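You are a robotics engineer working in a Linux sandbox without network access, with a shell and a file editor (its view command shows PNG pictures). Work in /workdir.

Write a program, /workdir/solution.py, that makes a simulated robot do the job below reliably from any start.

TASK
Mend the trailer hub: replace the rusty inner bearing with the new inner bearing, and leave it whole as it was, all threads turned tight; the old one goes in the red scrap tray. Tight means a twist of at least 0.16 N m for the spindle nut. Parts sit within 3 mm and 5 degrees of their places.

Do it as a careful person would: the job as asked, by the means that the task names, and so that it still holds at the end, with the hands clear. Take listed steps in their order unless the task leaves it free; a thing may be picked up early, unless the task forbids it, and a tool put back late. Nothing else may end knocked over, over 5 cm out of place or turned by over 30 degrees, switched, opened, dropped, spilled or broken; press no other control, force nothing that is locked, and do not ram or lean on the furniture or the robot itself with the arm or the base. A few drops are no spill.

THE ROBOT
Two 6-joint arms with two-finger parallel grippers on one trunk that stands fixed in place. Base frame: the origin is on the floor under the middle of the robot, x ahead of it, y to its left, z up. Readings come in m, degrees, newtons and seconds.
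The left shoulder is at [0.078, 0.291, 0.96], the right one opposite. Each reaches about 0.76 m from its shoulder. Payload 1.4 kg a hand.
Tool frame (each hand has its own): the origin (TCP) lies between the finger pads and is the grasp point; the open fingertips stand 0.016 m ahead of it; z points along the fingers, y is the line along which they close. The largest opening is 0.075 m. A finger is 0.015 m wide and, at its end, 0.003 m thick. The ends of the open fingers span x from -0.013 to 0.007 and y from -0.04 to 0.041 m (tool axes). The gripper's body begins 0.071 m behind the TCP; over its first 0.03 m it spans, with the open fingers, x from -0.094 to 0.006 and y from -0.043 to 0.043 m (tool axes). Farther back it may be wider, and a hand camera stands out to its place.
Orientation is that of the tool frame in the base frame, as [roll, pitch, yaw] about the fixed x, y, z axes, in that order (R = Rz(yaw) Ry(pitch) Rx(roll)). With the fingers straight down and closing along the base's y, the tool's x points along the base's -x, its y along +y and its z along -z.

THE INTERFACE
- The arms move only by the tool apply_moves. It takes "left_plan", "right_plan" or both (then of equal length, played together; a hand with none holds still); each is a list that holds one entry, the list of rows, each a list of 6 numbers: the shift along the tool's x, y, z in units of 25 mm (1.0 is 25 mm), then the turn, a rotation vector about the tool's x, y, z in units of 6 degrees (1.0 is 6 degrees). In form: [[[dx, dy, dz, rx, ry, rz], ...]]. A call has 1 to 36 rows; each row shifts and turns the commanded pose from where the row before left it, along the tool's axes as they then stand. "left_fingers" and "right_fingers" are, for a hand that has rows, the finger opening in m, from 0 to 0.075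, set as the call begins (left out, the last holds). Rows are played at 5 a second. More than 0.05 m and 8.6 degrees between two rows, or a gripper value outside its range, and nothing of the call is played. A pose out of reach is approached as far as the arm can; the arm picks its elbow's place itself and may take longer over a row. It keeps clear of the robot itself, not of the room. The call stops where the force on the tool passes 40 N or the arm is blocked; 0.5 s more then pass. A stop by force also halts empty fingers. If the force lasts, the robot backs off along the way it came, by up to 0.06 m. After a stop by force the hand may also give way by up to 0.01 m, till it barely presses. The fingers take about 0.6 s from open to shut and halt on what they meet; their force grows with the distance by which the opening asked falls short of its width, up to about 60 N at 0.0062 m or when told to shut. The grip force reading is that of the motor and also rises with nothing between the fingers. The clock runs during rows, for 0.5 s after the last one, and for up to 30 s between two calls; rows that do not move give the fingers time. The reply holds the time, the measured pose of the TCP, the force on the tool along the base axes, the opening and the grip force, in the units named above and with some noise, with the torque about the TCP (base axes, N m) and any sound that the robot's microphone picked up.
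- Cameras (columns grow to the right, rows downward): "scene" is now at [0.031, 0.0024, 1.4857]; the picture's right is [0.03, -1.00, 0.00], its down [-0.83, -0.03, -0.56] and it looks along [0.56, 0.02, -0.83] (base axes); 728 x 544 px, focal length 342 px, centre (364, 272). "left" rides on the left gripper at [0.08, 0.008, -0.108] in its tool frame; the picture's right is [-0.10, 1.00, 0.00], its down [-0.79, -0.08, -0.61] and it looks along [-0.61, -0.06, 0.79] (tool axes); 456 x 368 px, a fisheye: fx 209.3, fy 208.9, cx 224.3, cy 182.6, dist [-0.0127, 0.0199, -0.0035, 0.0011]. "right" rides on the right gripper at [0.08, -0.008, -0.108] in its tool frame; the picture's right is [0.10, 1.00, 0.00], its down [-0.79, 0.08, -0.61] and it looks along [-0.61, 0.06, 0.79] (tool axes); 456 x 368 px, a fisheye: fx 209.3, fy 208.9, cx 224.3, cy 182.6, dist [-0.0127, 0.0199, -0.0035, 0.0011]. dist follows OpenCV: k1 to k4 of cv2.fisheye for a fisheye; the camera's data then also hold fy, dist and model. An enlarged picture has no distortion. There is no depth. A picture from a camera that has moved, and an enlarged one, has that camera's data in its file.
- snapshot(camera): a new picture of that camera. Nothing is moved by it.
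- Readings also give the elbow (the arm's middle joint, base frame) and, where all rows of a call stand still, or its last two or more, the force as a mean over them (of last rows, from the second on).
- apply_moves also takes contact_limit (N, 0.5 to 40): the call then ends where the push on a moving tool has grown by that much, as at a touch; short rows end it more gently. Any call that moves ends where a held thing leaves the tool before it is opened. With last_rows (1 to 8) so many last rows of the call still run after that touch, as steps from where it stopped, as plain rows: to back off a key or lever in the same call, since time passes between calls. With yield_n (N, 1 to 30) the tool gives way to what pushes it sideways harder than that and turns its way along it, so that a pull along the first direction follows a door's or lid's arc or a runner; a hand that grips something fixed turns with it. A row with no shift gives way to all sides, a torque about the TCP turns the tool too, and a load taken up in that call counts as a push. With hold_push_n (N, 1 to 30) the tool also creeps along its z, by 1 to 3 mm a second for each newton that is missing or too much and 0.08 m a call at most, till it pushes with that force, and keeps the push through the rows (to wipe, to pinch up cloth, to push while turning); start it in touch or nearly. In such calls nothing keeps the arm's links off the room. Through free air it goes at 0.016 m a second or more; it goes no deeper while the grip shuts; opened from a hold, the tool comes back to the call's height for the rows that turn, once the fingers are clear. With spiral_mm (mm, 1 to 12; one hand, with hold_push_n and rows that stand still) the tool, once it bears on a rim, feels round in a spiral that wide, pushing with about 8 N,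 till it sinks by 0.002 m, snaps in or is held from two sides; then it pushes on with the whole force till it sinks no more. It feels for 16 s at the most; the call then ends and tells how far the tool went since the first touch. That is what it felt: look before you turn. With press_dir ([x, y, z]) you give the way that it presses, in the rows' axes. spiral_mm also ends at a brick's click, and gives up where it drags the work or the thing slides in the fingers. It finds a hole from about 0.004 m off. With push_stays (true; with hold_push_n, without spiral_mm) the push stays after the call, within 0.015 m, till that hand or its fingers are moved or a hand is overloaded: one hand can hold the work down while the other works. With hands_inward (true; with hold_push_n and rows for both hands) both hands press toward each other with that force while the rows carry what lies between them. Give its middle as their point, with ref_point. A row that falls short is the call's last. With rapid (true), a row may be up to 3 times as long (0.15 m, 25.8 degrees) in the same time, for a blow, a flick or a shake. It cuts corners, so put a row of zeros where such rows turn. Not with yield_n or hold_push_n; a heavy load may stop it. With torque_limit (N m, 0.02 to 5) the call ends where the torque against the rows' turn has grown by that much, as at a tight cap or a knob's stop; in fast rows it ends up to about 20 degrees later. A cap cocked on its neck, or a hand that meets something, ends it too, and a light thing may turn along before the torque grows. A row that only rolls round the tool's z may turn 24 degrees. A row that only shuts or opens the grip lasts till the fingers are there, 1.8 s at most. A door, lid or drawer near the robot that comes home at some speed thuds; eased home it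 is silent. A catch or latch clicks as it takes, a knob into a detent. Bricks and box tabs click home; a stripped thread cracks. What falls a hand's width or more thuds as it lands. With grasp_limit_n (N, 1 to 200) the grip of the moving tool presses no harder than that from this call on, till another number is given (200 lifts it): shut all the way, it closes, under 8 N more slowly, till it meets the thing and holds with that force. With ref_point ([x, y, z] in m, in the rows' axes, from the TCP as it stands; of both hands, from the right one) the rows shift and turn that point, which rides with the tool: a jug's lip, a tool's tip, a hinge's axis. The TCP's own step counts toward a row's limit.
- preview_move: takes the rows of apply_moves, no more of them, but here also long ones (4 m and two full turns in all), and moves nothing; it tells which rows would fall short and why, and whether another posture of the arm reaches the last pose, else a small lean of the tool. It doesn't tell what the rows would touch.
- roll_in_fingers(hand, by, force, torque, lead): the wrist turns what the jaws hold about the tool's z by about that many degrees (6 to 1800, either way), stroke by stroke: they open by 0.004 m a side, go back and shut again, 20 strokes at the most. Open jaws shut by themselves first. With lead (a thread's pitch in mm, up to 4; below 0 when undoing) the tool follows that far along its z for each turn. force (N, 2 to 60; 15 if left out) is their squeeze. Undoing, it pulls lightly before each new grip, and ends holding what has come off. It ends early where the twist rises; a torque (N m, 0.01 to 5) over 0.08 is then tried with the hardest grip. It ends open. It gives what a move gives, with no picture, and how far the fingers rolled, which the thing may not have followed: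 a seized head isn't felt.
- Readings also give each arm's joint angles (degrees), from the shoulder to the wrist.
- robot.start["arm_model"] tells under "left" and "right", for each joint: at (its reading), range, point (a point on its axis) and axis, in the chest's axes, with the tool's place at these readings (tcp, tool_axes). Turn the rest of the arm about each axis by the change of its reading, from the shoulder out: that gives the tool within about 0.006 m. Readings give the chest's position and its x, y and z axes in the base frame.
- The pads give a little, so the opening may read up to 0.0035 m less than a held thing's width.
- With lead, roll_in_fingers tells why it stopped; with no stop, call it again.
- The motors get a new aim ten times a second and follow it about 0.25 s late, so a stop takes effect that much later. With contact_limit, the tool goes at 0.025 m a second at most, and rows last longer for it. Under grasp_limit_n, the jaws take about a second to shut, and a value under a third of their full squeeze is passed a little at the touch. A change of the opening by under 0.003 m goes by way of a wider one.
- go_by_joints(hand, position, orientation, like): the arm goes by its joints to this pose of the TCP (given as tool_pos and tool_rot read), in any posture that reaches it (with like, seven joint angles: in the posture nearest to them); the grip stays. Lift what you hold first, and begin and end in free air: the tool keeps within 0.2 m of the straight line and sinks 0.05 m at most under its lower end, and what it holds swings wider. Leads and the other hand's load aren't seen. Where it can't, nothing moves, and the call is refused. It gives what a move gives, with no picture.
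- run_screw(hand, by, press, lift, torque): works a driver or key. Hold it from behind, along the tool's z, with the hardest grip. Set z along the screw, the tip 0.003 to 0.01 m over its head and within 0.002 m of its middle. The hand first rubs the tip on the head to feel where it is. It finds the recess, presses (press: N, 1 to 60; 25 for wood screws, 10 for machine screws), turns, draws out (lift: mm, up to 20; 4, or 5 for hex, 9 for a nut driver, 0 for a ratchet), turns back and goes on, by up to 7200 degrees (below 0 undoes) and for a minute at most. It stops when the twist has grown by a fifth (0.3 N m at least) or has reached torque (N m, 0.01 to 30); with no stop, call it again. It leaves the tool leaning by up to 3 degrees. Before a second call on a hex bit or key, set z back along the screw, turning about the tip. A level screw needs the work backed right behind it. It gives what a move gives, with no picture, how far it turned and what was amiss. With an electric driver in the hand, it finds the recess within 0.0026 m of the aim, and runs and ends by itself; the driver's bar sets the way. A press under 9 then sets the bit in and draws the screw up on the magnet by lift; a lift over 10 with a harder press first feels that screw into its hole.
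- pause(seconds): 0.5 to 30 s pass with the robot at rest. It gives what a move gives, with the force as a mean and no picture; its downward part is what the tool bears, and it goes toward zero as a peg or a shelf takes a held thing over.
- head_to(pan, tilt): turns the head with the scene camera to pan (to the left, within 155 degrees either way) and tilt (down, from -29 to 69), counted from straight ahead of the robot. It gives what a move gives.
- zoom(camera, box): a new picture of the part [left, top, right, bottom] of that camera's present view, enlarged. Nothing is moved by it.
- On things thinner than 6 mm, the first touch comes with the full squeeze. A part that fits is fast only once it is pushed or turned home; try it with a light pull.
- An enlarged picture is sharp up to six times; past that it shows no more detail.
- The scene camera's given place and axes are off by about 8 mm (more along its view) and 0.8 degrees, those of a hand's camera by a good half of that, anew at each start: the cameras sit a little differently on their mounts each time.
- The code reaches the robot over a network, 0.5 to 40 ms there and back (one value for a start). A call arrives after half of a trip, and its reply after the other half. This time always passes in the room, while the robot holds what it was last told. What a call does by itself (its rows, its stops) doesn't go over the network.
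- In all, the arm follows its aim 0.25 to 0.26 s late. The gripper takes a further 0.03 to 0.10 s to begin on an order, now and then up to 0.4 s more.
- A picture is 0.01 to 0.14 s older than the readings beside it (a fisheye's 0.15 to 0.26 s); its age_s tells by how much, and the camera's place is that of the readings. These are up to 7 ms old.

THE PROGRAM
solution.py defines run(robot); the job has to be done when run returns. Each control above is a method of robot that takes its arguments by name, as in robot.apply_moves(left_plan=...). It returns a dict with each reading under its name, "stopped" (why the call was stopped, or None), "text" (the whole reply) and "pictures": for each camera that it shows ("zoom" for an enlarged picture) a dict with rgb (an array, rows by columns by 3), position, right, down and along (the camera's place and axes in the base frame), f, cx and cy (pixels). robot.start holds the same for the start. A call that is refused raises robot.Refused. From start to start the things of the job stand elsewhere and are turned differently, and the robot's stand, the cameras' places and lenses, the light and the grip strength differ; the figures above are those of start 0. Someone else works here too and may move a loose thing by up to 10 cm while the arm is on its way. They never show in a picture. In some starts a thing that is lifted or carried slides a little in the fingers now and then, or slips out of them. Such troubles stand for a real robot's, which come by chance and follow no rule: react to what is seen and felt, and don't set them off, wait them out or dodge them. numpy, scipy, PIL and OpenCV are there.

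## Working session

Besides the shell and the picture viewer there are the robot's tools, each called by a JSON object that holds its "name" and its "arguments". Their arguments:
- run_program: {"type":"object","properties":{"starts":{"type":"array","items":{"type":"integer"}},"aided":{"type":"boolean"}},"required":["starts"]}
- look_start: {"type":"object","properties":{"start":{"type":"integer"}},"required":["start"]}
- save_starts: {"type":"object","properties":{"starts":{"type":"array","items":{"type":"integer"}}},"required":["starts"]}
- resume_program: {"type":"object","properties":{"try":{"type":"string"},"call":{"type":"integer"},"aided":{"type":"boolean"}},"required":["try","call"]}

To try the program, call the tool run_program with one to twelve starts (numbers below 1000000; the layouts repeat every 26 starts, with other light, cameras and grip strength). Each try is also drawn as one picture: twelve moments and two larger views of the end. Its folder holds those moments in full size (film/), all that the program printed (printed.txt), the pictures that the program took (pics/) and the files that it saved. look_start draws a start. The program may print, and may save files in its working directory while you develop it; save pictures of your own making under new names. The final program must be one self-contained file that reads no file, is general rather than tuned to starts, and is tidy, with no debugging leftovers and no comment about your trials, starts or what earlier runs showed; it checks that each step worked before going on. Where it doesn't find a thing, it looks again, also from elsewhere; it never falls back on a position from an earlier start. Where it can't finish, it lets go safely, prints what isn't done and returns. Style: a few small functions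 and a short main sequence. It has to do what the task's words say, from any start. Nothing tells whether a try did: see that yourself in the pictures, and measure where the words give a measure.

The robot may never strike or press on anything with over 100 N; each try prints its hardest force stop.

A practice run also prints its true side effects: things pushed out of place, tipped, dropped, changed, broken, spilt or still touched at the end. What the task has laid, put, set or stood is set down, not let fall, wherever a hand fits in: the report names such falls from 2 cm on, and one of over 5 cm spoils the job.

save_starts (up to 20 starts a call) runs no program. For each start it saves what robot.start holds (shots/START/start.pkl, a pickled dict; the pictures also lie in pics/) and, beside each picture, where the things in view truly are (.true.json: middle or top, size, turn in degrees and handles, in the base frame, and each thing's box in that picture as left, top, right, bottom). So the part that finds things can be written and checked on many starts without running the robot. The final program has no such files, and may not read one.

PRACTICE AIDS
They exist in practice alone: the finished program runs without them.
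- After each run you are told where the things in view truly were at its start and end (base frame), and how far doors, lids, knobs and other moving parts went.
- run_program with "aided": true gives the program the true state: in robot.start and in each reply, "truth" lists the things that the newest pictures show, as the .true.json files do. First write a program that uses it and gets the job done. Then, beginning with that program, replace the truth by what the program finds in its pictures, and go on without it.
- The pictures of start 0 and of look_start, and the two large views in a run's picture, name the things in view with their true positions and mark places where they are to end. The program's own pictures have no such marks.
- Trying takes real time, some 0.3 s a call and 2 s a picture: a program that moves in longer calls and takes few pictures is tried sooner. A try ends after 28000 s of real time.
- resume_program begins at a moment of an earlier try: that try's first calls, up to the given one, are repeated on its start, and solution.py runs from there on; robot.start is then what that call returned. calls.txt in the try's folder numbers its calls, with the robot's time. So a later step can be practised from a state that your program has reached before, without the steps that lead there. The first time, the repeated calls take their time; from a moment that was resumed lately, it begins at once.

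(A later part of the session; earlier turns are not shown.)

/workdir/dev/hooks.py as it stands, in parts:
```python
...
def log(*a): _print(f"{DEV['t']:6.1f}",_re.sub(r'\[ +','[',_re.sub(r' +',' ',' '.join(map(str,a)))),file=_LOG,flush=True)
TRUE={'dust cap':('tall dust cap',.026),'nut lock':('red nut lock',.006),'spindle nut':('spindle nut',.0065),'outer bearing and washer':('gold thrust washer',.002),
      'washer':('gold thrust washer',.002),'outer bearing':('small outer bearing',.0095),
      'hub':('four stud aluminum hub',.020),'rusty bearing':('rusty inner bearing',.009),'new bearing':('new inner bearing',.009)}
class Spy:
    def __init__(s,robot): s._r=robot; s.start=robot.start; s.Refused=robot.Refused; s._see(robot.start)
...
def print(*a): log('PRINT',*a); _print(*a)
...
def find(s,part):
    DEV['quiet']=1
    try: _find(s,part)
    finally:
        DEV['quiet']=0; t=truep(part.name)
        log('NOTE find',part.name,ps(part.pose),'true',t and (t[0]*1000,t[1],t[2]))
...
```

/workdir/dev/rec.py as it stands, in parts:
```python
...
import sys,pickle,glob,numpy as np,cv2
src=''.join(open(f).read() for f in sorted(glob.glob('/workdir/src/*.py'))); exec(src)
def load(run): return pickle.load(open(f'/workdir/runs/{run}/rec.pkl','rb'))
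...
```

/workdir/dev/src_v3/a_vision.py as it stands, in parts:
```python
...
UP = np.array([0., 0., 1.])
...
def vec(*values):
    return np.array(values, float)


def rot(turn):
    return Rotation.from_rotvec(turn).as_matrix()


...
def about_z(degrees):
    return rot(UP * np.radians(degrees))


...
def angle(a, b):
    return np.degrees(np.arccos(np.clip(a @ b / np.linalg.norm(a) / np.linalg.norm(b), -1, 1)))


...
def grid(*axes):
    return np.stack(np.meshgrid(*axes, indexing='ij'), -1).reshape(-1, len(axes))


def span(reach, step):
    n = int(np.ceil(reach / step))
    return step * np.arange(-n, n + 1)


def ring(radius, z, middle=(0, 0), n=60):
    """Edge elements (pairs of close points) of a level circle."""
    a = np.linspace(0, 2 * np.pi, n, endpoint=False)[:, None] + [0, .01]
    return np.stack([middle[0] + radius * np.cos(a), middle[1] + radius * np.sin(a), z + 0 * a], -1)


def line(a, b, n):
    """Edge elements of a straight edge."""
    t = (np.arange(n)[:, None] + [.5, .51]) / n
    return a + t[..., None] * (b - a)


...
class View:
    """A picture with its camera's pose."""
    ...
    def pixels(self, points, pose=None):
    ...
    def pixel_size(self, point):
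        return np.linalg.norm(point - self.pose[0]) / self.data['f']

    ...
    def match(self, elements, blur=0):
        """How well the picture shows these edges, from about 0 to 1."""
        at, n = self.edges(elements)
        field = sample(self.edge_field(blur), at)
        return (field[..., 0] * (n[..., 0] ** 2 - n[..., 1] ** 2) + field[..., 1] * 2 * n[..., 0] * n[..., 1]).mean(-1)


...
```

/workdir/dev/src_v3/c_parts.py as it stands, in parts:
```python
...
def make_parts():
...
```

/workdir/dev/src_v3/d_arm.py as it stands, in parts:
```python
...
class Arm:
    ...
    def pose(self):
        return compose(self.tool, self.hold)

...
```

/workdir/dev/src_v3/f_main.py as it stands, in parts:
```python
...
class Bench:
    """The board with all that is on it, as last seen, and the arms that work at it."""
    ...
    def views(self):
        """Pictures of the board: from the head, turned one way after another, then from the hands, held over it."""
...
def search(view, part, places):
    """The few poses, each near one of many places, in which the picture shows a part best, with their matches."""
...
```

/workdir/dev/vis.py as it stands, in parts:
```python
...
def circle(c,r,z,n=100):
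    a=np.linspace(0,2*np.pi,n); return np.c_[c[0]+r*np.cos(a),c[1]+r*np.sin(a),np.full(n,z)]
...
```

View /tmp/m.png

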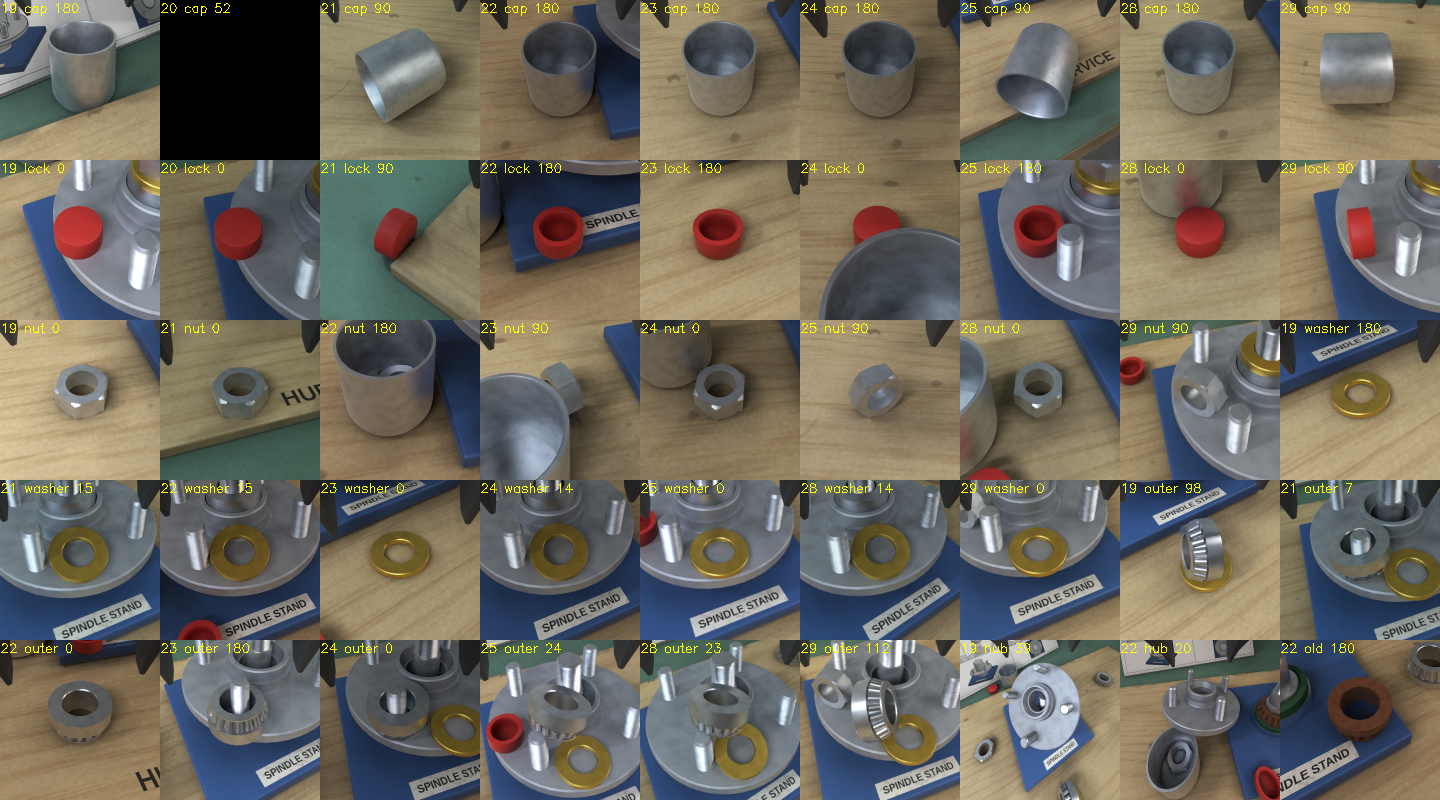

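```bash
cd /workdir && for r in runs/02[2-9]* runs/03*; do [ -f $r/log.txt ] || continue; python3 - $r <<'E'
import sys,re
r=sys.argv[1]; L=open(r+'/log.txt').read().split('\n'); car=None
n=sum('=== CARRY' in l for l in L)
for i,l in enumerate(L):
    if '=== CARRY' in l: car=l
    if 'left the tool' in l and 'STOP' in l:
        prev=[x for x in L[max(0,i-12):i] if '#' in x]
        inj=any('inject' in x for x in L[max(0,i-6):i])
        if inj: continue
        f=lambda x: re.search(r'\[[^]]*\]',x).group(0)
        nxt=[x for x in L[i+1:i+60] if 'NOTE find' in x or ' see ' in x][:1]
        print(r[5:],car[17:30],'from',f(prev[-1]),'at',f(L[i+1]) if '[' in L[i+1] else '', '|', re.sub(r't\[[^]]*\]','',nxt[0])[7:90] if nxt else '')
E
done; echo; cat runs/0[23]*/log.txt | grep -c "=== CARRY"; tail -12 runs/039_start20/log.txt | cut -c1-170
```

```text
025_start3 nut lock [0.  from [19.1 -2. 112. ] at [21.8 -4.3 113.4] | 
030_start63 dust cap [0.  from [-1.3 -0.7 176.7] at [-18.4 147. 85.5] | NOTE find dust cap [0. 0. 120.] y0  true (array([-697., 68., -696.]), -56.0, 180)
032_start80 spindle nut [ from [-1.1 0.3 133.6] at [-128.3 179.6 36.4] |  see spind 0.82 [-76. 109.5 12. ] y-15  | err [-1. 0.5 -0.5] y-11 t0 | 
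032_start80 nut lock [-12 from [-130.4 253.6 20.9] at [-54.6 106.4 73. ] |  see nut l 0.41 [-138.5 -343.6 12.6] y-0  | err [-38.5 -538.6 0.6] y-57 t0 | 
035_start81 washer [0. 0. from [-0.3 1.1 128.3] at [-133.9 32.4 27.8] |  see washe 0.95 [-138.1 33.4 4.3] y-0  | err [-3.1 -0.6 0.3] y-86 t0 | 

550
 221.2 #186 l 3r [1. 0.8 112.1] y-15 t[0.3 0.1] lag [-1.5 2.8 1.4] F [-2.9 0. 0.1] Tz 0.04 w 0.0476 0.2 
 221.2  see spind 0.69 [-0.2 0. 110.8] y-16 t[-0.2 -0.1] | err [-0.2 0. 0.3] y-16 t0 | look [-0.1 -0.6 0.8] [0.1 -0. -0.1]
 222.1 #189 l 1r [0.1 -1.2 110.2] y-16 t[-0.1 -0.1] lag [-1.6 1.5 -0. ] F [5.9 -1.6 -0.1] Tz 0.0 w 0.0476 0.0 
 222.1  see spind 0.68 [0. -0.1 110.5] y-16 t[-0.4 0.2] | err [0. -0.1 0. ] y-16 t0 | look [0.4 1.8 -1.2] [-0.1 0.1 0.1]
 223.0 #192 l 1r [0.6 0.4 110.4] y-16 t[-0. -0.] lag [-1.2 1.8 0.5] F [1.3 -0.4 -1.3] Tz -0.01 w 0.0476 0.0 
 223.0  see spind 0.67 [0.5 -0.3 110. ] y-16 t[-0.5 0.1] | err [0.5 -0.3 -0.5] y-16 t0 | look [0. 0. 0.1] [0. -0. 0.1]
 224.5 #195 l 1r [0.9 1. 110.4] y-15 t[0. 0.2] lag [-1. 2.3 0.4] F [-1.5 0.2 -0.6] Tz 0.02 w 0.0293 52.7 {'grasp_limit_n': 55}
 226.2 #196 l 5r [-0.8 -0.7 122.1] y-16 t[-0. -0.3] lag [-1.9 1.5 0.1] F [0.4 0.7 -2.2] Tz 0.0 w 0.0222 0.8 
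 226.2 PRINT Not finished: the spindle nut slipped from the fingers
 227.2 #197 l 1r [-0.8 -0.8 122. ] y-15 t[0. -0.1] lag [-1.9 1.4 -0. ] F [2.7 -0.9 -0.3] Tz -0.01 w 0.0371 0.0 
 228.1 #198 l 1r [-1.1 0.2 132. ] y-15 t[-2. 0.5] lag [-2.2 2.4 0.3] F [5.5 -1. 0.4] Tz 0.03 w 0.0371 0.0 
 231.8 #199 l 16r [-280.4 306.5 246.7] y-0 t[0.1 -0.4] lag [-1.4 0.6 -0.5] F [0.1 -0.2 -1.2] Tz 0.02 w 0.0749 0.1 
```

```bash
cd /workdir && grep -n "CARRY spindle" runs/039_start20/log.txt | head -1; awk '/CARRY spindle/{exit} {print}' runs/039_start20/log.txt | tail -14 | sed 's/t\[[^]]*\]//' | cut -c1-150; echo; for r in runs/039_start2[1-5]; do awk '/CARRY spindle/{exit} {print}' $r/log.txt | grep -c "grasp_limit_n': 25"; done;  awk '/CARRY spindle/{exit} {print}' runs/039_start20/log.txt | grep -c "grasp_limit_n': 25"; awk '/CARRY spindle/{f=1} f{print}' runs/039_start21/log.txt | head -14 | sed 's/t\[[^]]*\]//' | cut -c1-150
```

```text
123: 215.3 === CARRY spindle nut [0. 0. 110.] y-15 t[0. 0.] -> [-130. 180. 13.] y-0 t[0. 0.] lean 17 previews 2 call 178
 189.3 #163 l 17r [0.8 -1.3 103.1] y45  lag [2.3 1.4 0.3] F [0.3 1.9 -3. ] Tz -0.07 w 0.0296 21.0 
 190.2 #164 l 1r [-1.6 -0.8 103.3] y45  lag [-0. 1.9 0.5] F [-1.6 0.6 -0.8] Tz 0.02 w 0.0476 0.1 
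 194.1 #165 l 17r [-2.9 -1.9 104.1] y-75  lag [-1.1 1.6 2.1] F [-2.9 0. -1.3] Tz 0.01 w 0.0476 0.1 
 195.8 #166 l 1r [-0.8 -2. 102.9] y-76  lag [1.3 1.4 0.4] F [-5.8 0.5 0.1] Tz 0.1 w 0.0296 26.7 {'grasp_limit_n': 25}
 199.7 #167 l 17r [0.5 -1.2 103. ] y44  lag [2. 1.5 0.2] F [-0.4 1.3 -0.6] Tz -0.01 w 0.0296 26.2 
 200.6 #168 l 2r [0.6 -1.4 104.4] y45  lag [2.1 1.3 -5.4] F [-2.9 3.5 -10. ] Tz -0.05 w 0.0296 26.1 
 201.6 #169 l 2r [0.7 -1.1 102.9] y45  lag [2.2 1.6 2.1] F [5.5 -2.7 2.7] Tz 0.03 w 0.0296 26.4 
 202.5 #170 l 1r [-2. -0.2 102.1] y45  lag [-0.4 2.5 1.3] F [-1.9 1.7 0.3] Tz 0.02 w 0.0476 0.0 
 206.4 #171 l 17r [-2.8 -2.4 103.1] y-76  lag [-1. 1.1 1.1] F [0.8 -0.6 0. ] Tz 0.02 w 0.0476 0.0 
 208.6 #172 l 1r [-0.5 -2. 103.1] y-76  lag [1.5 1.6 1.1] F [-2.9 -0.9 -0.5] Tz 0.06 w 0.0296 21.3 {'grasp_limit_n': 25}
 212.5 #173 l 17r [0.4 -1.3 104.3] y45  lag [1.9 1.4 1.5] F [-2.6 1.6 -0.9] Tz -0.03 w 0.0296 20.5 
 213.4 #174 l 2r [0.6 -1. 109. ] y45  lag [2.1 1.7 -0.8] F [0. 0.5 -1.6] Tz -0.01 w 0.0296 20.6 
 214.4 #175 l 2r [1.1 -0.5 102.5] y45  lag [2.6 2.2 1.7] F [0.5 0.6 0. ] Tz 0.0 w 0.0296 21.2 
 215.3 #176 l 1r [-3.1 0.1 100.6] y45  lag [-1.5 2.7 -0.2] F [1.2 -0.5 -0.2] Tz 0.01 w 0.0476 0.0 

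13
13
13
13
13
13
 222.6 === CARRY spindle nut [0. 0. 110.] y-15  -> [-175. 180. 13.] y0 t[0. 0.] lean 17 previews 2 call 168
 223.3 #169 l 1r [-1.2 -1.2 129. ] y46  lag [-0.7 0.2 -1.2] F [3.8 -1.3 -0.3] Tz 0.03 w 0.0475 0.1 
 225.9 #170 l 10r [-0.2 0.7 133.2] y-15  lag [-0.9 0.9 1. ] F [-1.4 1.2 -0.7] Tz 0.06 w 0.0475 0.0 
 225.9  see spind 0.67 [-0.9 0.2 111.2] y-14  | err [-0.9 0.2 0.7] y-15 t0 | look [0.7 -0.3 0.5] [-0.2 -0.1 -0.4]
 227.0 #173 l 2r [-1.2 -0.1 123.2] y-14  lag [-1.3 0.6 1.5] F [-2.2 0.6 -1. ] Tz 0.01 w 0.0475 0.1 
 227.0  see spind 0.67 [-0.5 0.1 110.7] y-14  | err [-0.5 0.1 0.2] y-15 t0 | look [0.4 1.2 -0.1] [-0.1 0.1 0. ]
 228.3 #176 l 3r [-1. 0.3 108.3] y-14  lag [-1.8 0.9 -0.9] F [1.9 -0.9 0. ] Tz 0.0 w 0.0475 0.1 
 228.3  see spind 0.69 [-1.2 0.2 111.3] y-14  | err [-1.2 0.2 0.8] y-15 t0 | look [-0.1 1.2 -0.6] [-0. 0.1 0.1]
 229.2 #179 l 1r [-1.4 1. 109.3] y-14  lag [-2. 1.1 -1.5] F [0. -0.3 -1.1] Tz -0.01 w 0.0475 0.0 
 229.2  see spind 0.67 [-1. 0.3 111.3] y-15  | err [-1. 0.3 0.8] y-15 t0 | look [0.4 0. -0.2] [0.1 0. 0. ]
 230.0 #182 l 1r [0.8 0.4 111.8] y-14  lag [-0.2 0.9 -0.1] F [-2.2 1.3 -0.3] Tz 0.01 w 0.0475 0.1 
 230.0  see spind 0.68 [-0.7 0.1 111.1] y-14  | err [-0.7 0.1 0.6] y-15 t0 | look [-0.3 -0.1 0.7] [-0. -0.1 0.1]
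 230.9 #185 l 1r [-2.4 -0. 110.6] y-14  lag [-2.4 0.7 -1.2] F [3.3 -0.6 -0.3] Tz -0.04 w 0.0475 0.2 
 230.9  see spind 0.68 [-0.6 0.2 111.6] y-14  | err [-0.6 0.2 1.1] y-15 t0 | look [0.4 0.2 -0.1] [0. 0. -0.]
```

```bash
cd /workdir && awk '/CARRY spindle/{f=1} f{print}' runs/039_start21/log.txt | sed -n 15,22p | sed 's/t\[[^]]*\]//' | cut -c1-150
```

```text
 231.8 #188 l 1r [-0. 0.1 111.7] y-14  lag [-1.2 0.7 -0.7] F [4.3 -1.4 -0.2] Tz 0.01 w 0.0475 0.0 
 233.2 #189 l 1r [-0.4 0.4 111.7] y-14  lag [-1.6 0.9 -0.7] F [3.9 -0.3 -0.7] Tz -0.01 w 0.029 57.4 {'grasp_limit_n': 55}
 234.7 #190 l 5r [0.1 0.8 123.9] y-14  lag [-1.6 1.7 -0.5] F [-1.7 0.8 -1. ] Tz -0.03 w 0.029 57.2 
 235.7 #191 l 2r [0.1 -0.2 134.9] y-14  lag [-1.4 1.4 -0.6] F [-1.9 -0.4 -1.7] Tz -0.01 w 0.029 57.2 
 235.7  see spind 0.70 [-0.1 -1. 134.1] y-15  | err [-1.1 0. 0.6] y-15 t0 | look [-0.3 -0.6 -0.5] [0.1 -0.1 -0.1]
 237.5 #194 l 5r [-48.3 46.9 125.8] y-11  lag [-3.4 1.5 -1.2] F [1.9 -0.1 -0.9] Tz 0.0 w 0.029 57.4 
 238.7  HEARD thud
 238.7 #195 l 1r [-47.4 46.6 126.6] y-11  lag [-2.5 1.2 -0.4] F [1.3 0.3 0. ] Tz -0.01 w 0.0409 0.1 
```

```bash
cd /workdir && cat > dev/post.py <<'E'
import sys,pickle,glob,time
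exec(''.join(open(f).read() for f in sorted(glob.glob('/workdir/src/*.py'))))
np.set_printoptions(precision=1,suppress=True,linewidth=200)
ENDS=dict(cap=((.02585,),(.0275,.0255)),lock=((.0131,),(.0135,.0105)),nut=((.01525,.0099),(.01525,.0099)),washer=((.0191,.01015),(.0191,.01015)),
  outer=((.0208,.0121),(.0165,.0121)),old=((.0195,.0145),(.0222,.0145)),hub=((.0215,),(.03,)))
def load(names=None):
    for name in names or 'cap lock nut washer outer hub old'.split():
        for f in sorted(glob.glob(f'/workdir/runs/03[79]*/set_{name}.pkl')):
            scene,hands,T,c,poses,tray=pickle.load(open(f,'rb'))
            b=Bench.__new__(Bench); b.parts=make_parts(); b.tray=tray; b.unknown=[]
            for k,p in poses.items(): b.parts[k].pose=p
            yield f.split('/')[3][9:],name,b,View(*scene),[View(*h) for h in hands],vec(*T['centre'])-c,T['tilt']
def draw(view,sets,text,box=None,size=240):
    im=np.ascontiguousarray(view.data['rgb'][...,::-1]); k=1
    if box is not None:
        at=view.pixels(box[0]); h=box[1]/view.pixel_size(box[0])
    else: at=vec(*im.shape[1::-1])/2; h=at.max()
    k=size/2/h; im=cv2.warpAffine(im,np.array([[k,0,size/2-k*(at[0]-.5)],[0,k,size/2-k*(at[1]-.5)]]),(size,size),flags=cv2.INTER_AREA)
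    for e,col in sets:
        for p in (view.pixels(e[:,0])-at)*k+size/2: cv2.circle(im,tuple(int(v) for v in p),0,col,-1)
    if box is None: im=np.ascontiguousarray(im[::-1,::-1])
    cv2.putText(im,text,(0,12),0,.42,(0,255,255),1); return im
def sheet(ims,n):
    while len(ims)%n: ims.append(np.zeros_like(ims[0]))
    cv2.imwrite('/tmp/m.png',np.vstack([np.hstack(ims[i:i+n]) for i in range(0,len(ims),n)]))
E
cat > /tmp/t1.py <<'E'
exec(open('/workdir/dev/post.py').read())
ims=[]
for s,name,b,scene,hands,c,tilt in load():
    ims.append(draw(scene,[],f'{s} {name} {tilt}',(c,.05),160))
print(scene.colour.shape,scene.pixel_size(c),hands[0].colour.shape,hands[0].pixel_size(c),np.linalg.norm(hands[0].pose[0]-c))
sheet(ims,9)
E
python3 /tmp/t1.py
```

```text
(544, 728, 3) 0.0007084959673281858 (456, 456, 3) 0.00026791007831468097 0.2018702440101121
```

View /tmp/m.png

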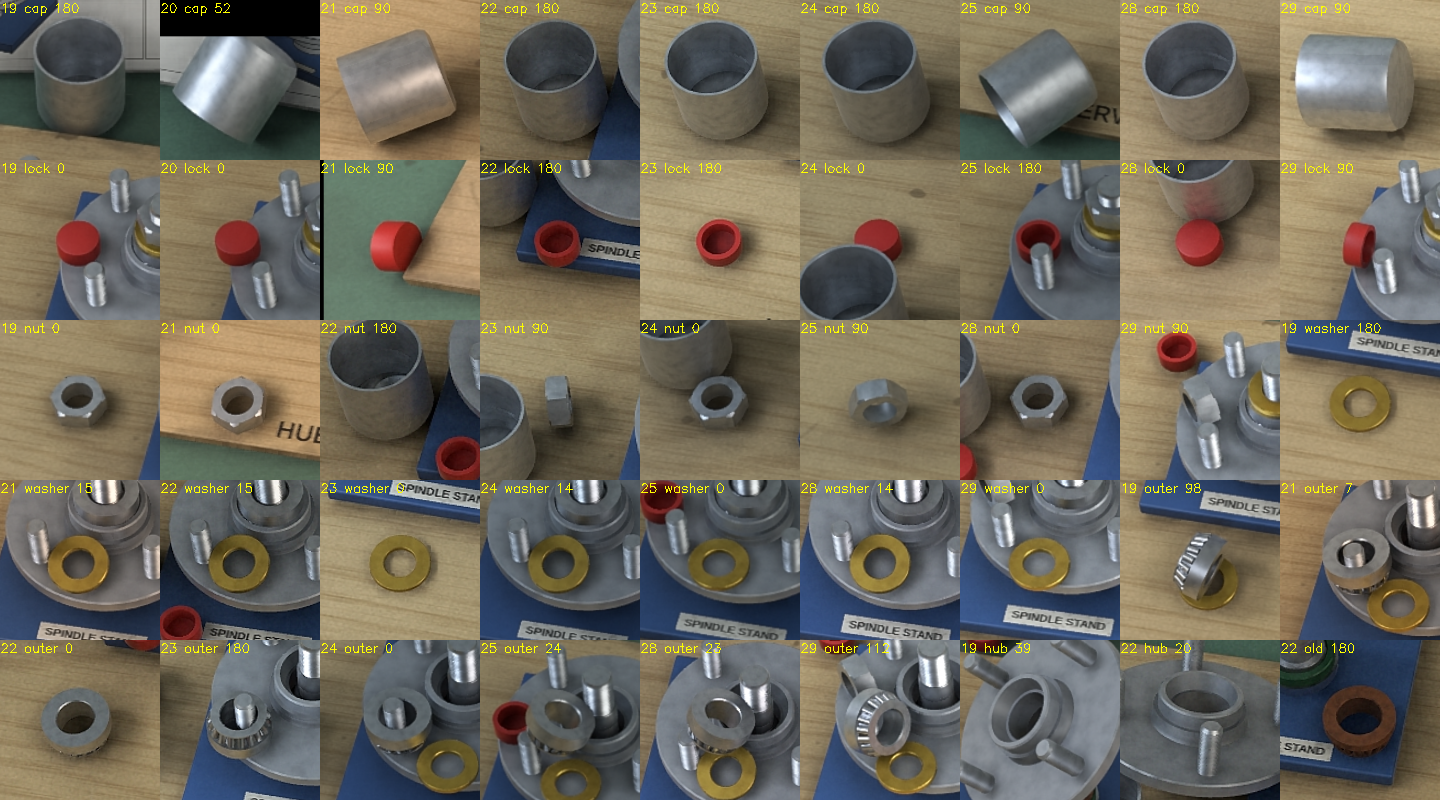

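```bash
cd /workdir && cat >> dev/post.py <<'E'

def circle(r,z): return ring(r,z,n=int(r/.0004))
def rims(part,axis,sight):
    """edge elements round the middle"""
    name=[k for k,p in make_parts_cache.items() if p.name==part.name][0]
    ends=list(zip((part.height/2,-part.height/2),ENDS[name]))
    (z0,radii),(z1,(r1,*_))=ends if axis@sight<0 else ends[::-1]
    far=circle(r1,z1); far=far[far[:,0,0]<-.3*r1]
    edges=[circle(r,z0) for r in radii]+[far]
    n=int(part.height*np.sin(np.radians(angle(axis,sight)))/.0025)
    if n: edges+=[line(vec(0,s*radii[0],z0),vec(0,s*r1,z1),n) for s in (-1,1)]
    side=np.cross(axis,sight); side/=np.linalg.norm(side)
    return np.vstack(edges)@np.array([np.cross(side,axis),side,axis])
make_parts_cache=make_parts()
def directions(step,most=180):
    return [about_z(h)@rot(vec(0,np.radians(t),0))@UP for t in np.arange(0,most+1,step) for h in np.linspace(0,360,max(1,int(360/step*np.sin(np.radians(t)))),endpoint=False)]
def evidence(view,part,middles,axis,blur,every=1,base=.35):
    e=rims(part,axis,middles.mean(0)-view.pose[0])
    return (view.match(middles[:,None,None]+e[::every],blur)-base)*np.sqrt(len(e))
def examine(views,part,middle,reach,most=180,keep=8):
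    view=views[0]; px=view.pixel_size(middle)
    middles=middle+grid(span(reach,.002),span(reach,.002),span(reach,.01))@view.pose[1].T
    found=[]
    for axis in directions(15,most):
        s=evidence(view,part,middles,axis,max(1,round(.0008/px)),3,.15)
        found.append((s.max(),middles[s.argmax()],axis))
    out=[]
    for s,m,a in sorted(found,key=lambda f:-f[0])[:keep]:
        for step in (.002,.0012,.0006,.0003):
            ms=m+step*grid(span(1,1),span(1,1),[-4,-2,0,2,4])@view.pose[1].T
            best=[]
            for t in grid(span(1,1),span(1,1)):
                u=np.cross(a,vec(.3,.5,.81)); u/=np.linalg.norm(u)
                b=a+60*step*(t[0]*u+t[1]*np.cross(a,u)); b/=np.linalg.norm(b)
                s=sum(evidence(v,part,ms,b,round(.5*step/v.pixel_size(m))) for v in views)
                best.append((s.max(),ms[s.argmax()],b))
            s,m,a=max(best,key=lambda f:f[0])
        out.append((s,m,a))
    return sorted(out,key=lambda f:-f[0])
E
cat > /tmp/t2.py <<'E'
exec(open('/workdir/dev/post.py').read())
from multiprocessing import Pool
cv2.setNumThreads(1)
def one(x):
    s,name,b,scene,hands,c,tilt=x
    if not hands or name=='hub': return []
    part=b.parts[name]; t=time.time()
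    out=examine([hands[0],scene],part,c+np.random.uniform(-.007,.007,3),.014,90 if name in('nut','washer') else 180)
    sc,m,a=out[0]; other=[o for o in out if angle(o[2],a)>30]
    e=lambda v: m+rims(part,a,m-v.pose[0])
    print(s,name,tilt,'->%.0f'%angle(a,UP),(m-c)*1000,'ev %.1f'%sc,'m %.2f %.2f'%(hands[0].match(e(hands[0])),scene.match(e(scene))),'2nd %.1f %.0f'%(other[0][0],angle(other[0][2],UP)) if other else '','%.0fs'%(time.time()-t))
    return [draw(hands[0],[(e(hands[0]),(0,255,0))],f'{s} {name} {tilt}>{angle(a,UP):.0f}',None,170)]
with Pool(4) as p: ims=sum(p.map(one,list(load(sys.argv[1:]))),[])
sheet(ims,9)
E
nproc; OMP_NUM_THREADS=1 python3 /tmp/t2.py | sort -k2,2 -k1,1
```

```text
2
19 cap 180 ->178 [-3.3 -1.1  3.3] ev 8.6 m 0.61 0.71 2nd 7.0 1 6s
21 cap 90 ->89 [-5.  -1.3  4.8] ev 7.0 m 0.61 0.68 2nd 6.2 90 6s
22 cap 180 ->179 [-1.8  0.7  2. ] ev 10.8 m 0.77 0.77 2nd 8.9 3 6s
23 cap 180 ->180 [-1.4  0.   1.7] ev 11.2 m 0.76 0.81 2nd 8.9 4 6s
24 cap 180 ->179 [-2.6  0.2  2.4] ev 11.0 m 0.77 0.79 2nd 9.0 3 6s
25 cap 90 ->89 [-5.4 -1.1  4.5] ev 4.5 m 0.31 0.71 2nd 3.9 90 7s
28 cap 180 ->180 [-1.8  0.   1.6] ev 12.0 m 0.76 0.83 2nd 9.1 3 5s
29 cap 90 ->133 [-8.5  2.2  9.9] ev 4.4 m 0.48 0.55 2nd 1.9 48 7s
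19 lock 0 ->2 [ 0.7  0.3 -1. ] ev 7.2 m 0.96 0.78 2nd 5.9 31 3s
20 lock 0 ->0 [-0.3  0.6 -0.3] ev 7.2 m 0.94 0.81 2nd 6.5 32 3s
21 lock 90 ->95 [-2.6  0.4  1.4] ev 4.8 m 0.54 0.83 2nd 4.4 86 3s
22 lock 180 ->180 [-1.8  0.7  1.9] ev 8.7 m 0.90 0.83 2nd 7.1 150 2s
23 lock 180 ->180 [-0.5  0.3  0.6] ev 9.5 m 0.92 0.89 2nd 8.0 3 3s
24 lock 0 ->43 [-0.4  0.8  1.4] ev 3.3 m 0.64 0.56 2nd 1.4 127 4s
25 lock 180 ->137 [0.3 0.5 1.6] ev 4.6 m 0.70 0.56 2nd 2.8 40 3s
28 lock 0 ->0 [-1.6 -0.8  1.3] ev 7.9 m 0.93 0.93 2nd 7.0 35 3s
29 lock 90 ->91 [-2.9  0.1  0.1] ev 7.3 m 0.76 0.84 2nd 5.2 87 2s
19 nut 0 ->2 [-3.   0.   3.8] ev 7.1 m 0.73 0.79 2nd 3.5 36 2s
21 nut 0 ->16 [-6.9 -1.1  7.4] ev 3.7 m 0.33 0.79 2nd 2.1 33 2s
22 nut 180 ->63 [ -1.9 -13.2  -0.7] ev 0.3 m 0.15 0.59 2nd 0.1 60 2s
23 nut 90 ->91 [-31.3   8.4  -6.4] ev 0.6 m 0.65 0.16 2nd 0.4 90 2s
24 nut 0 ->0 [-0.7 -0.   1.3] ev 5.6 m 0.79 0.59 2nd 2.7 71 2s
25 nut 90 ->89 [-2.2 -0.3  2.6] ev 3.2 m 0.67 0.43 2nd 3.2 91 2s
28 nut 0 ->2 [-1.4 -0.1  2.5] ev 7.5 m 0.76 0.81 2nd 3.8 39 2s
29 nut 90 ->91 [-2.5  0.3  3.7] ev 3.5 m 0.59 0.54 2nd 3.5 89 2s
22 old 180 ->170 [-0.2 -0.7 -0.9] ev 8.5 m 0.68 0.85 2nd 6.6 131 4s
19 outer 98 ->131 [21.8 -6.4 -5. ] ev 3.5 m 0.65 0.41 2nd 3.5 49 4s
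21 outer 7 ->26 [ 1.6  2.  -1.2] ev 2.6 m 0.40 0.59 2nd 1.4 53 4s
22 outer 0 ->11 [-2.  -0.2  0.5] ev 6.3 m 0.53 0.82 2nd 4.6 46 4s
23 outer 180 ->178 [-1.7  1.   3.8] ev 1.7 m 0.58 0.35 2nd 0.9 111 4s
24 outer 0 ->12 [ 0.5 -0.5 -1.2] ev 2.6 m 0.37 0.61 2nd 1.4 36 3s
25 outer 24 ->98 [ 13.7   4.8 -29.5] ev -1.1 m 0.32 0.29 2nd -1.7 81 4s
28 outer 23 ->37 [-21.3   2.5  -7.7] ev -1.9 m 0.37 0.15 2nd -2.2 67 4s
29 outer 112 ->64 [-18.8  -3.2 -16.4] ev 3.2 m 0.45 0.57 2nd 2.7 119 2s
19 washer 180 ->2 [-1.8 -0.   1.2] ev 9.3 m 0.86 0.84 2nd 4.5 44 2s
21 washer 15 ->13 [-0.4  0.2 -0.9] ev 9.1 m 0.86 0.82 2nd 8.4 50 2s
22 washer 15 ->14 [-0.4 -0.2 -0.1] ev 8.9 m 0.84 0.82 2nd 8.2 47 2s
23 washer 0 ->3 [-1.6  0.1  1.3] ev 9.2 m 0.84 0.85 2nd 4.7 43 2s
24 washer 14 ->15 [-0.7 -0.1 -0.6] ev 9.5 m 0.88 0.84 2nd 8.5 55 2s
25 washer 0 ->2 [-1.4 -0.1  0.2] ev 7.9 m 0.79 0.76 2nd 5.6 72 2s
28 washer 14 ->13 [-0.9 -0.5  0.5] ev 10.4 m 0.92 0.90 2nd 8.9 45 2s
29 washer 0 ->2 [-0.5  0.2  0.3] ev 7.9 m 0.90 0.66 2nd 5.8 71 2s
```

View /tmp/m.png

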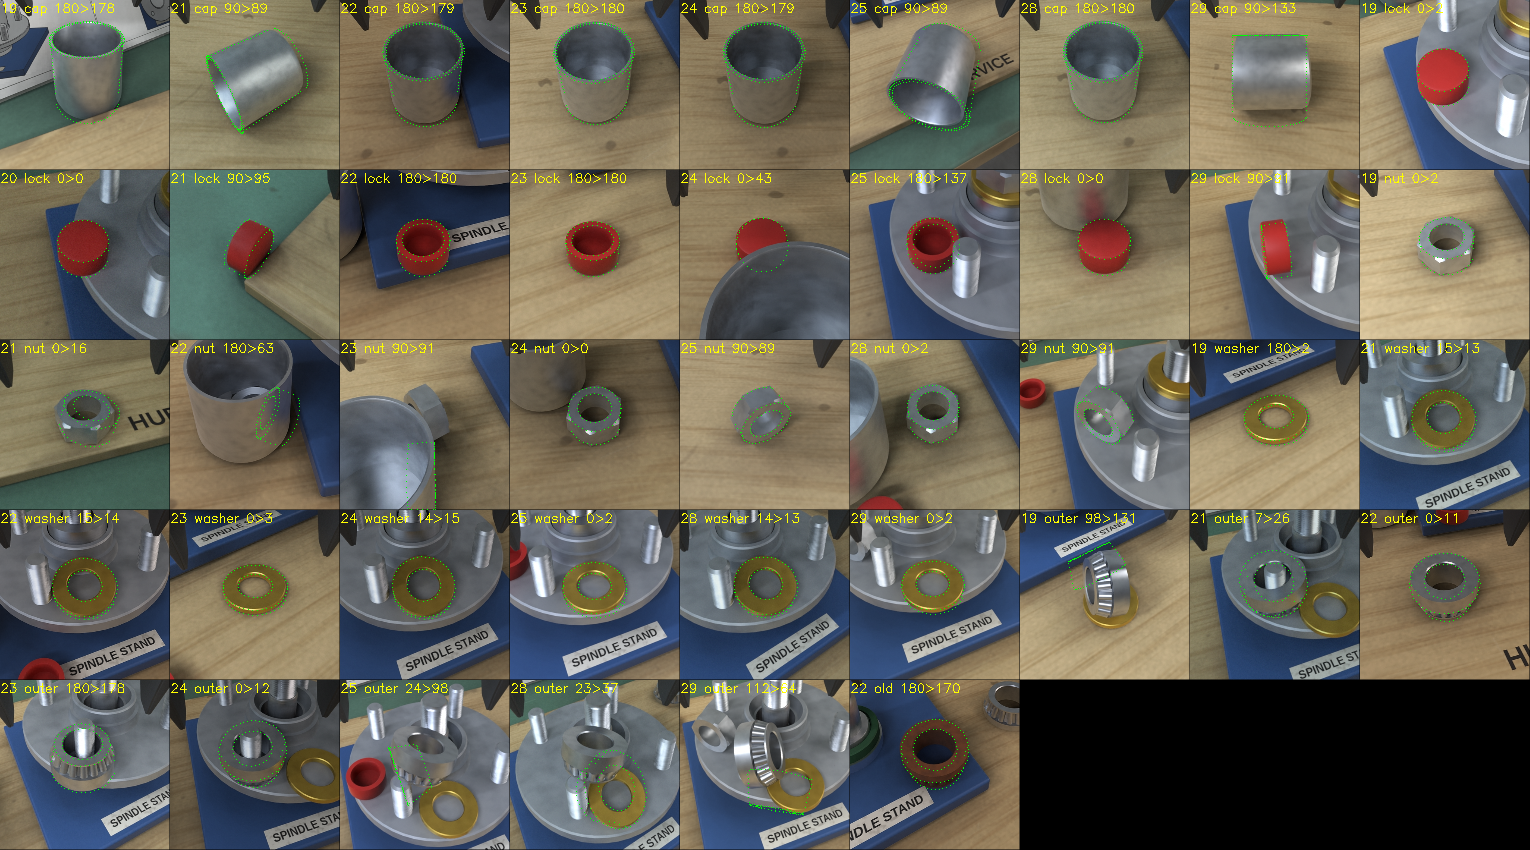

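```bash
cd /workdir && python3 - <<'E'
import glob,re,collections,numpy as np
W=collections.defaultdict(list); LZ=collections.defaultdict(list)
for f in sorted(glob.glob('runs/03[1-9]*/log.txt')):
    car=None; L=open(f).read().split('\n')
    for i,l in enumerate(L):
        m=re.search(r'CARRY (.*?) \[([^]]*)\]',l)
        if m: p=[float(v) for v in m.group(2).split()]; car=m.group(1)+(' sp' if np.hypot(*p[:2])<12 else ' bd')
        if "grasp_limit_n': 55" in l and ' w ' in l:
            w=float(re.search(r' w ([\d.]+)',l).group(1)); W[car].append(w*1000)
            z=float(re.search(r'r \[([^]]*)\]',l).group(1).split()[2])
            lz=float(re.search(r'lag \[([^]]*)\]',l).group(1).split()[2]); LZ[car].append(lz)
            if car=='washer bd': print(f[5:16],'z',z,'w',w,'lag',lz,[re.search(r'err \[[^]]*\]',x).group(0) for x in L[i-2:i] if 'err' in x][-1:])
for k in W: print(k,len(W[k]),np.percentile(W[k],[0,10,50,90,100]).round(1),'lagz',np.percentile(LZ[k],[0,10,50,90,100]).round(1))
E
```

```text
031_start54 z 3.2 w 0.0365 lag 5.1 ['err [0.4 1.8 -0.4]']
031_start70 z 3.9 w 0.0366 lag 2.0 ['err [-0.7 0.4 -0.1]']
031_start72 z 4.1 w 0.0363 lag 0.1 ['err [0.1 0.1 -0.1]']
032_start63 z 3.6 w 0.0363 lag 3.5 ['err [0.3 -0.1 -0.6]']
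032_start78 z 3.8 w 0.0366 lag -0.8 ['err [0.4 1.8 -0.5]']
032_start80 z 4.5 w 0.0365 lag 3.1 ['err [-0.3 0.5 0.2]']
032_start82 z 3.7 w 0.0365 lag -1.1 ['err [0.4 0.9 -0.5]']
032_start84 z 3.8 w 0.0366 lag 2.2 ['err [1.2 -0.1 -0.7]']
032_start85 z 4.1 w 0.0361 lag -2.2 ['err [1.1 -0.4 -0.6]']
032_start86 z 4.0 w 0.0366 lag -1.7 ['err [1.3 -0.3 -0.4]']
035_start81 z 3.7 w 0.0364 lag -0.7 ['err [1. -0.8 -0.6]']
035_start81 z 4.0 w 0.0364 lag -0.9 ['err [0.8 -0.4 -0.6]']
035_start81 z 4.0 w 0.0365 lag -1.6 ['err [1.1 -0.9 -0.6]']
036_start14 z 63.8 w 0.0365 lag -9.6 ['err [0.9 1.5 -0.5]']
036_start14 z 4.0 w 0.0365 lag -7.8 ['err [0.3 -0.6 -0.6]']
036_start15 z 3.5 w 0.0365 lag 3.1 ['err [1.4 0.2 -0.5]']
036_start17 z 4.3 w 0.0366 lag 0.9 ['err [0.8 0.9 0. ]']
036_start79 z 3.7 w 0.0366 lag -4.4 ['err [1. 0.3 -0.8]']
036_start83 z 3.8 w 0.0361 lag 3.2 ['err [0.9 -0.1 -0.2]']
036_start83 z 4.3 w 0.0365 lag 5.3 ['err [-0.2 0.1 -0.1]']
036_start83 z 4.0 w 0.0365 lag 3.6 ['err [0.2 0.3 -0.2]']
dust cap sp 38 [53.6 53.8 53.9 54.  54.1] lagz [-1.4 -0.8  0.2  1.3  2.8]
nut lock sp 38 [25.4 25.5 25.6 25.8 25.9] lagz [-5.7 -0.9  0.4  1.2  1.8]
spindle nut sp 37 [28.9 29.  29.1 29.3 29.3] lagz [-2.6 -0.6  0.8  2.4  3.9]
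washer sp 53 [30.5 36.2 36.5 39.8 40. ] lagz [-1.8 -0.4  1.2  2.2  3.8]
outer bearing sp 38 [39.8 39.9 40.  40.1 49.2] lagz [-8.5 -0.4  1.6  3.2  4.9]
hub sp 24 [54.5 54.5 54.6 54.8 54.8] lagz [-9.1 -0.4  0.6  2.9  3.4]
rusty bearing sp 23 [43.8 43.9 44.  44.1 44.2] lagz [-9.4 -1.5  1.2  2.6  3.9]
new bearing bd 18 [43.8 43.9 44.  44.1 44.2] lagz [-11.4 -10.2   1.2   4.6   5.8]
hub bd 18 [54.5 54.5 54.6 54.7 54.8] lagz [-7.9 -2.9  0.   2.2  3.7]
outer bearing bd 19 [39.8 39.9 39.9 40.  40. ] lagz [-9.  -2.9  0.1  2.1  3.2]
washer bd 21 [36.1 36.3 36.5 36.6 36.6] lagz [-9.6 -4.4  0.1  3.6  5.3]
spindle nut bd 21 [28.9 29.  29.1 29.3 29.3] lagz [-8.  -3.9  0.1  2.3  4.8]
nut lock bd 18 [25.4 25.5 25.6 25.8 25.8] lagz [-4.  -1.4  3.5  6.8 11. ]
dust cap bd 21 [53.7 53.8 53.9 54.  54.1] lagz [-3.9 -0.8  2.1  7.7 12. ]
new bearing sp 1 [44.2 44.2 44.2 44.2 44.2] lagz [2.3 2.3 2.3 2.3 2.3]
rusty bearing bd 1 [44.2 44.2 44.2 44.2 44.2] lagz [-7.8 -7.8 -7.8 -7.8 -7.8]
```

```bash
cd /workdir && python3 - <<'E'
import glob,re,collections,numpy as np
F=collections.defaultdict(list)
for f in sorted(glob.glob('runs/03[1-9]*/log.txt')):
    car=None
    for l in open(f):
        m=re.search(r'CARRY (.*?) \[([^]]*)\]',l)
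        if m: p=[float(v) for v in m.group(2).split()]; car=m.group(1)+(' sp' if np.hypot(*p[:2])<12 else ' bd')
        if "grasp_limit_n': 55" in l: car=None
        m=re.search(r'F \[([^]]*)\]',l)
        if car and m: F[car].append([float(v) for v in m.group(1).split()])
for k in F: a=np.array(F[k]); print(k,len(a),'Fz',np.percentile(a[:,2],[0,50,90,99,100]).round(1),'Fxy',np.percentile(np.hypot(a[:,0],a[:,1]),[90,100]).round(1))
E
grep -h "grasp_limit_n': 55" runs/03*/log.txt | grep -E " w 0.03[0-5]" | cut -c1-120 | head -5
```

```text
dust cap sp 189 Fz [-1.8  0.2  1.1  1.5  1.8] Fxy [3.4 7.2]
nut lock sp 185 Fz [-2.2  0.1  0.9  1.7  2.7] Fxy [3.9 6.8]
spindle nut sp 187 Fz [-2.3  0.   0.8  1.4  1.6] Fxy [4.2 6.8]
washer sp 178 Fz [-2.3 -0.   0.9  1.6  1.9] Fxy [3.6 6.4]
outer bearing sp 159 Fz [-2.6  0.   0.9  1.7  1.9] Fxy [3.3 6.6]
hub sp 111 Fz [-2.3  0.5  1.4  6.1  6.5] Fxy [3.2 6.2]
rusty bearing sp 117 Fz [-2.   0.2  1.   1.8  1.8] Fxy [3.3 6.4]
new bearing bd 88 Fz [-2.4  0.4  2.1  5.1  6. ] Fxy [5.3 8.3]
hub bd 84 Fz [-2.9  0.3  1.2  1.6  1.8] Fxy [3.3 5.9]
outer bearing bd 81 Fz [-2.8  0.1  1.1  1.8  1.9] Fxy [2.2 7.1]
washer bd 110 Fz [-2.9  0.6  9.5 31.2 34.4] Fxy [ 4.5 14.8]
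spindle nut bd 92 Fz [-2.   0.   1.3  2.5  3.4] Fxy [2.6 7.4]
nut lock bd 83 Fz [-1.5  0.3  1.6  7.8  8.9] Fxy [2.  3.2]
dust cap bd 103 Fz [-2.3  0.   1.   1.6  1.6] Fxy [2.7 5.3]
new bearing sp 4 Fz [0.  0.4 1.4 1.6 1.6] Fxy [1.3 1.4]
rusty bearing bd 11 Fz [-0.8  1.3 13.7 17.3 17.7] Fxy [2.7 5. ]
 303.4 #320 l 1r [-8.7 1.7 95.2] y-15 t[-0.4 0.1] lag [0.6 -0.6 -1.8] F [0.3 0.2 -0.7] Tz 0.0 w 0.0305 0.1 {'grasp_limit
 309.0 #334 l 1r [-8.9 3.5 95.4] y-15 t[0.1 -0.1] lag [-0.2 -1.1 -0.1] F [0. 0.4 0.4] Tz 0.01 w 0.0305 0.0 {'grasp_limit
 313.0 #342 l 1r [-8.6 4. 96.4] y-15 t[-0.3 -0. ] lag [0.4 -0. 0.3] F [-0.7 0.5 0.4] Tz -0.03 w 0.0305 0.1 {'grasp_limit
 317.0 #350 l 1r [-10.9 2.9 94.5] y-15 t[0.1 0.1] lag [-0.7 0.5 -0.4] F [2.8 -0.9 0.3] Tz 0.03 w 0.0305 0.2 {'grasp_limi
```

```bash
cd /workdir
cat > /tmp/t3.py <<'E'
exec(open('/workdir/dev/post.py').read())
ims=[]
for s,name,b,scene,hands,c,tilt in load(['outer','old']):
    if s in('19','29','23') or name=='old':
        for h in hands[:2]:
            im=draw(h,[],'',(c,.03),340); ims.append(np.ascontiguousarray(im[::-1,::-1]))
sheet(ims,4)
E
python3 /tmp/t3.py
```

```text
(no output)
```

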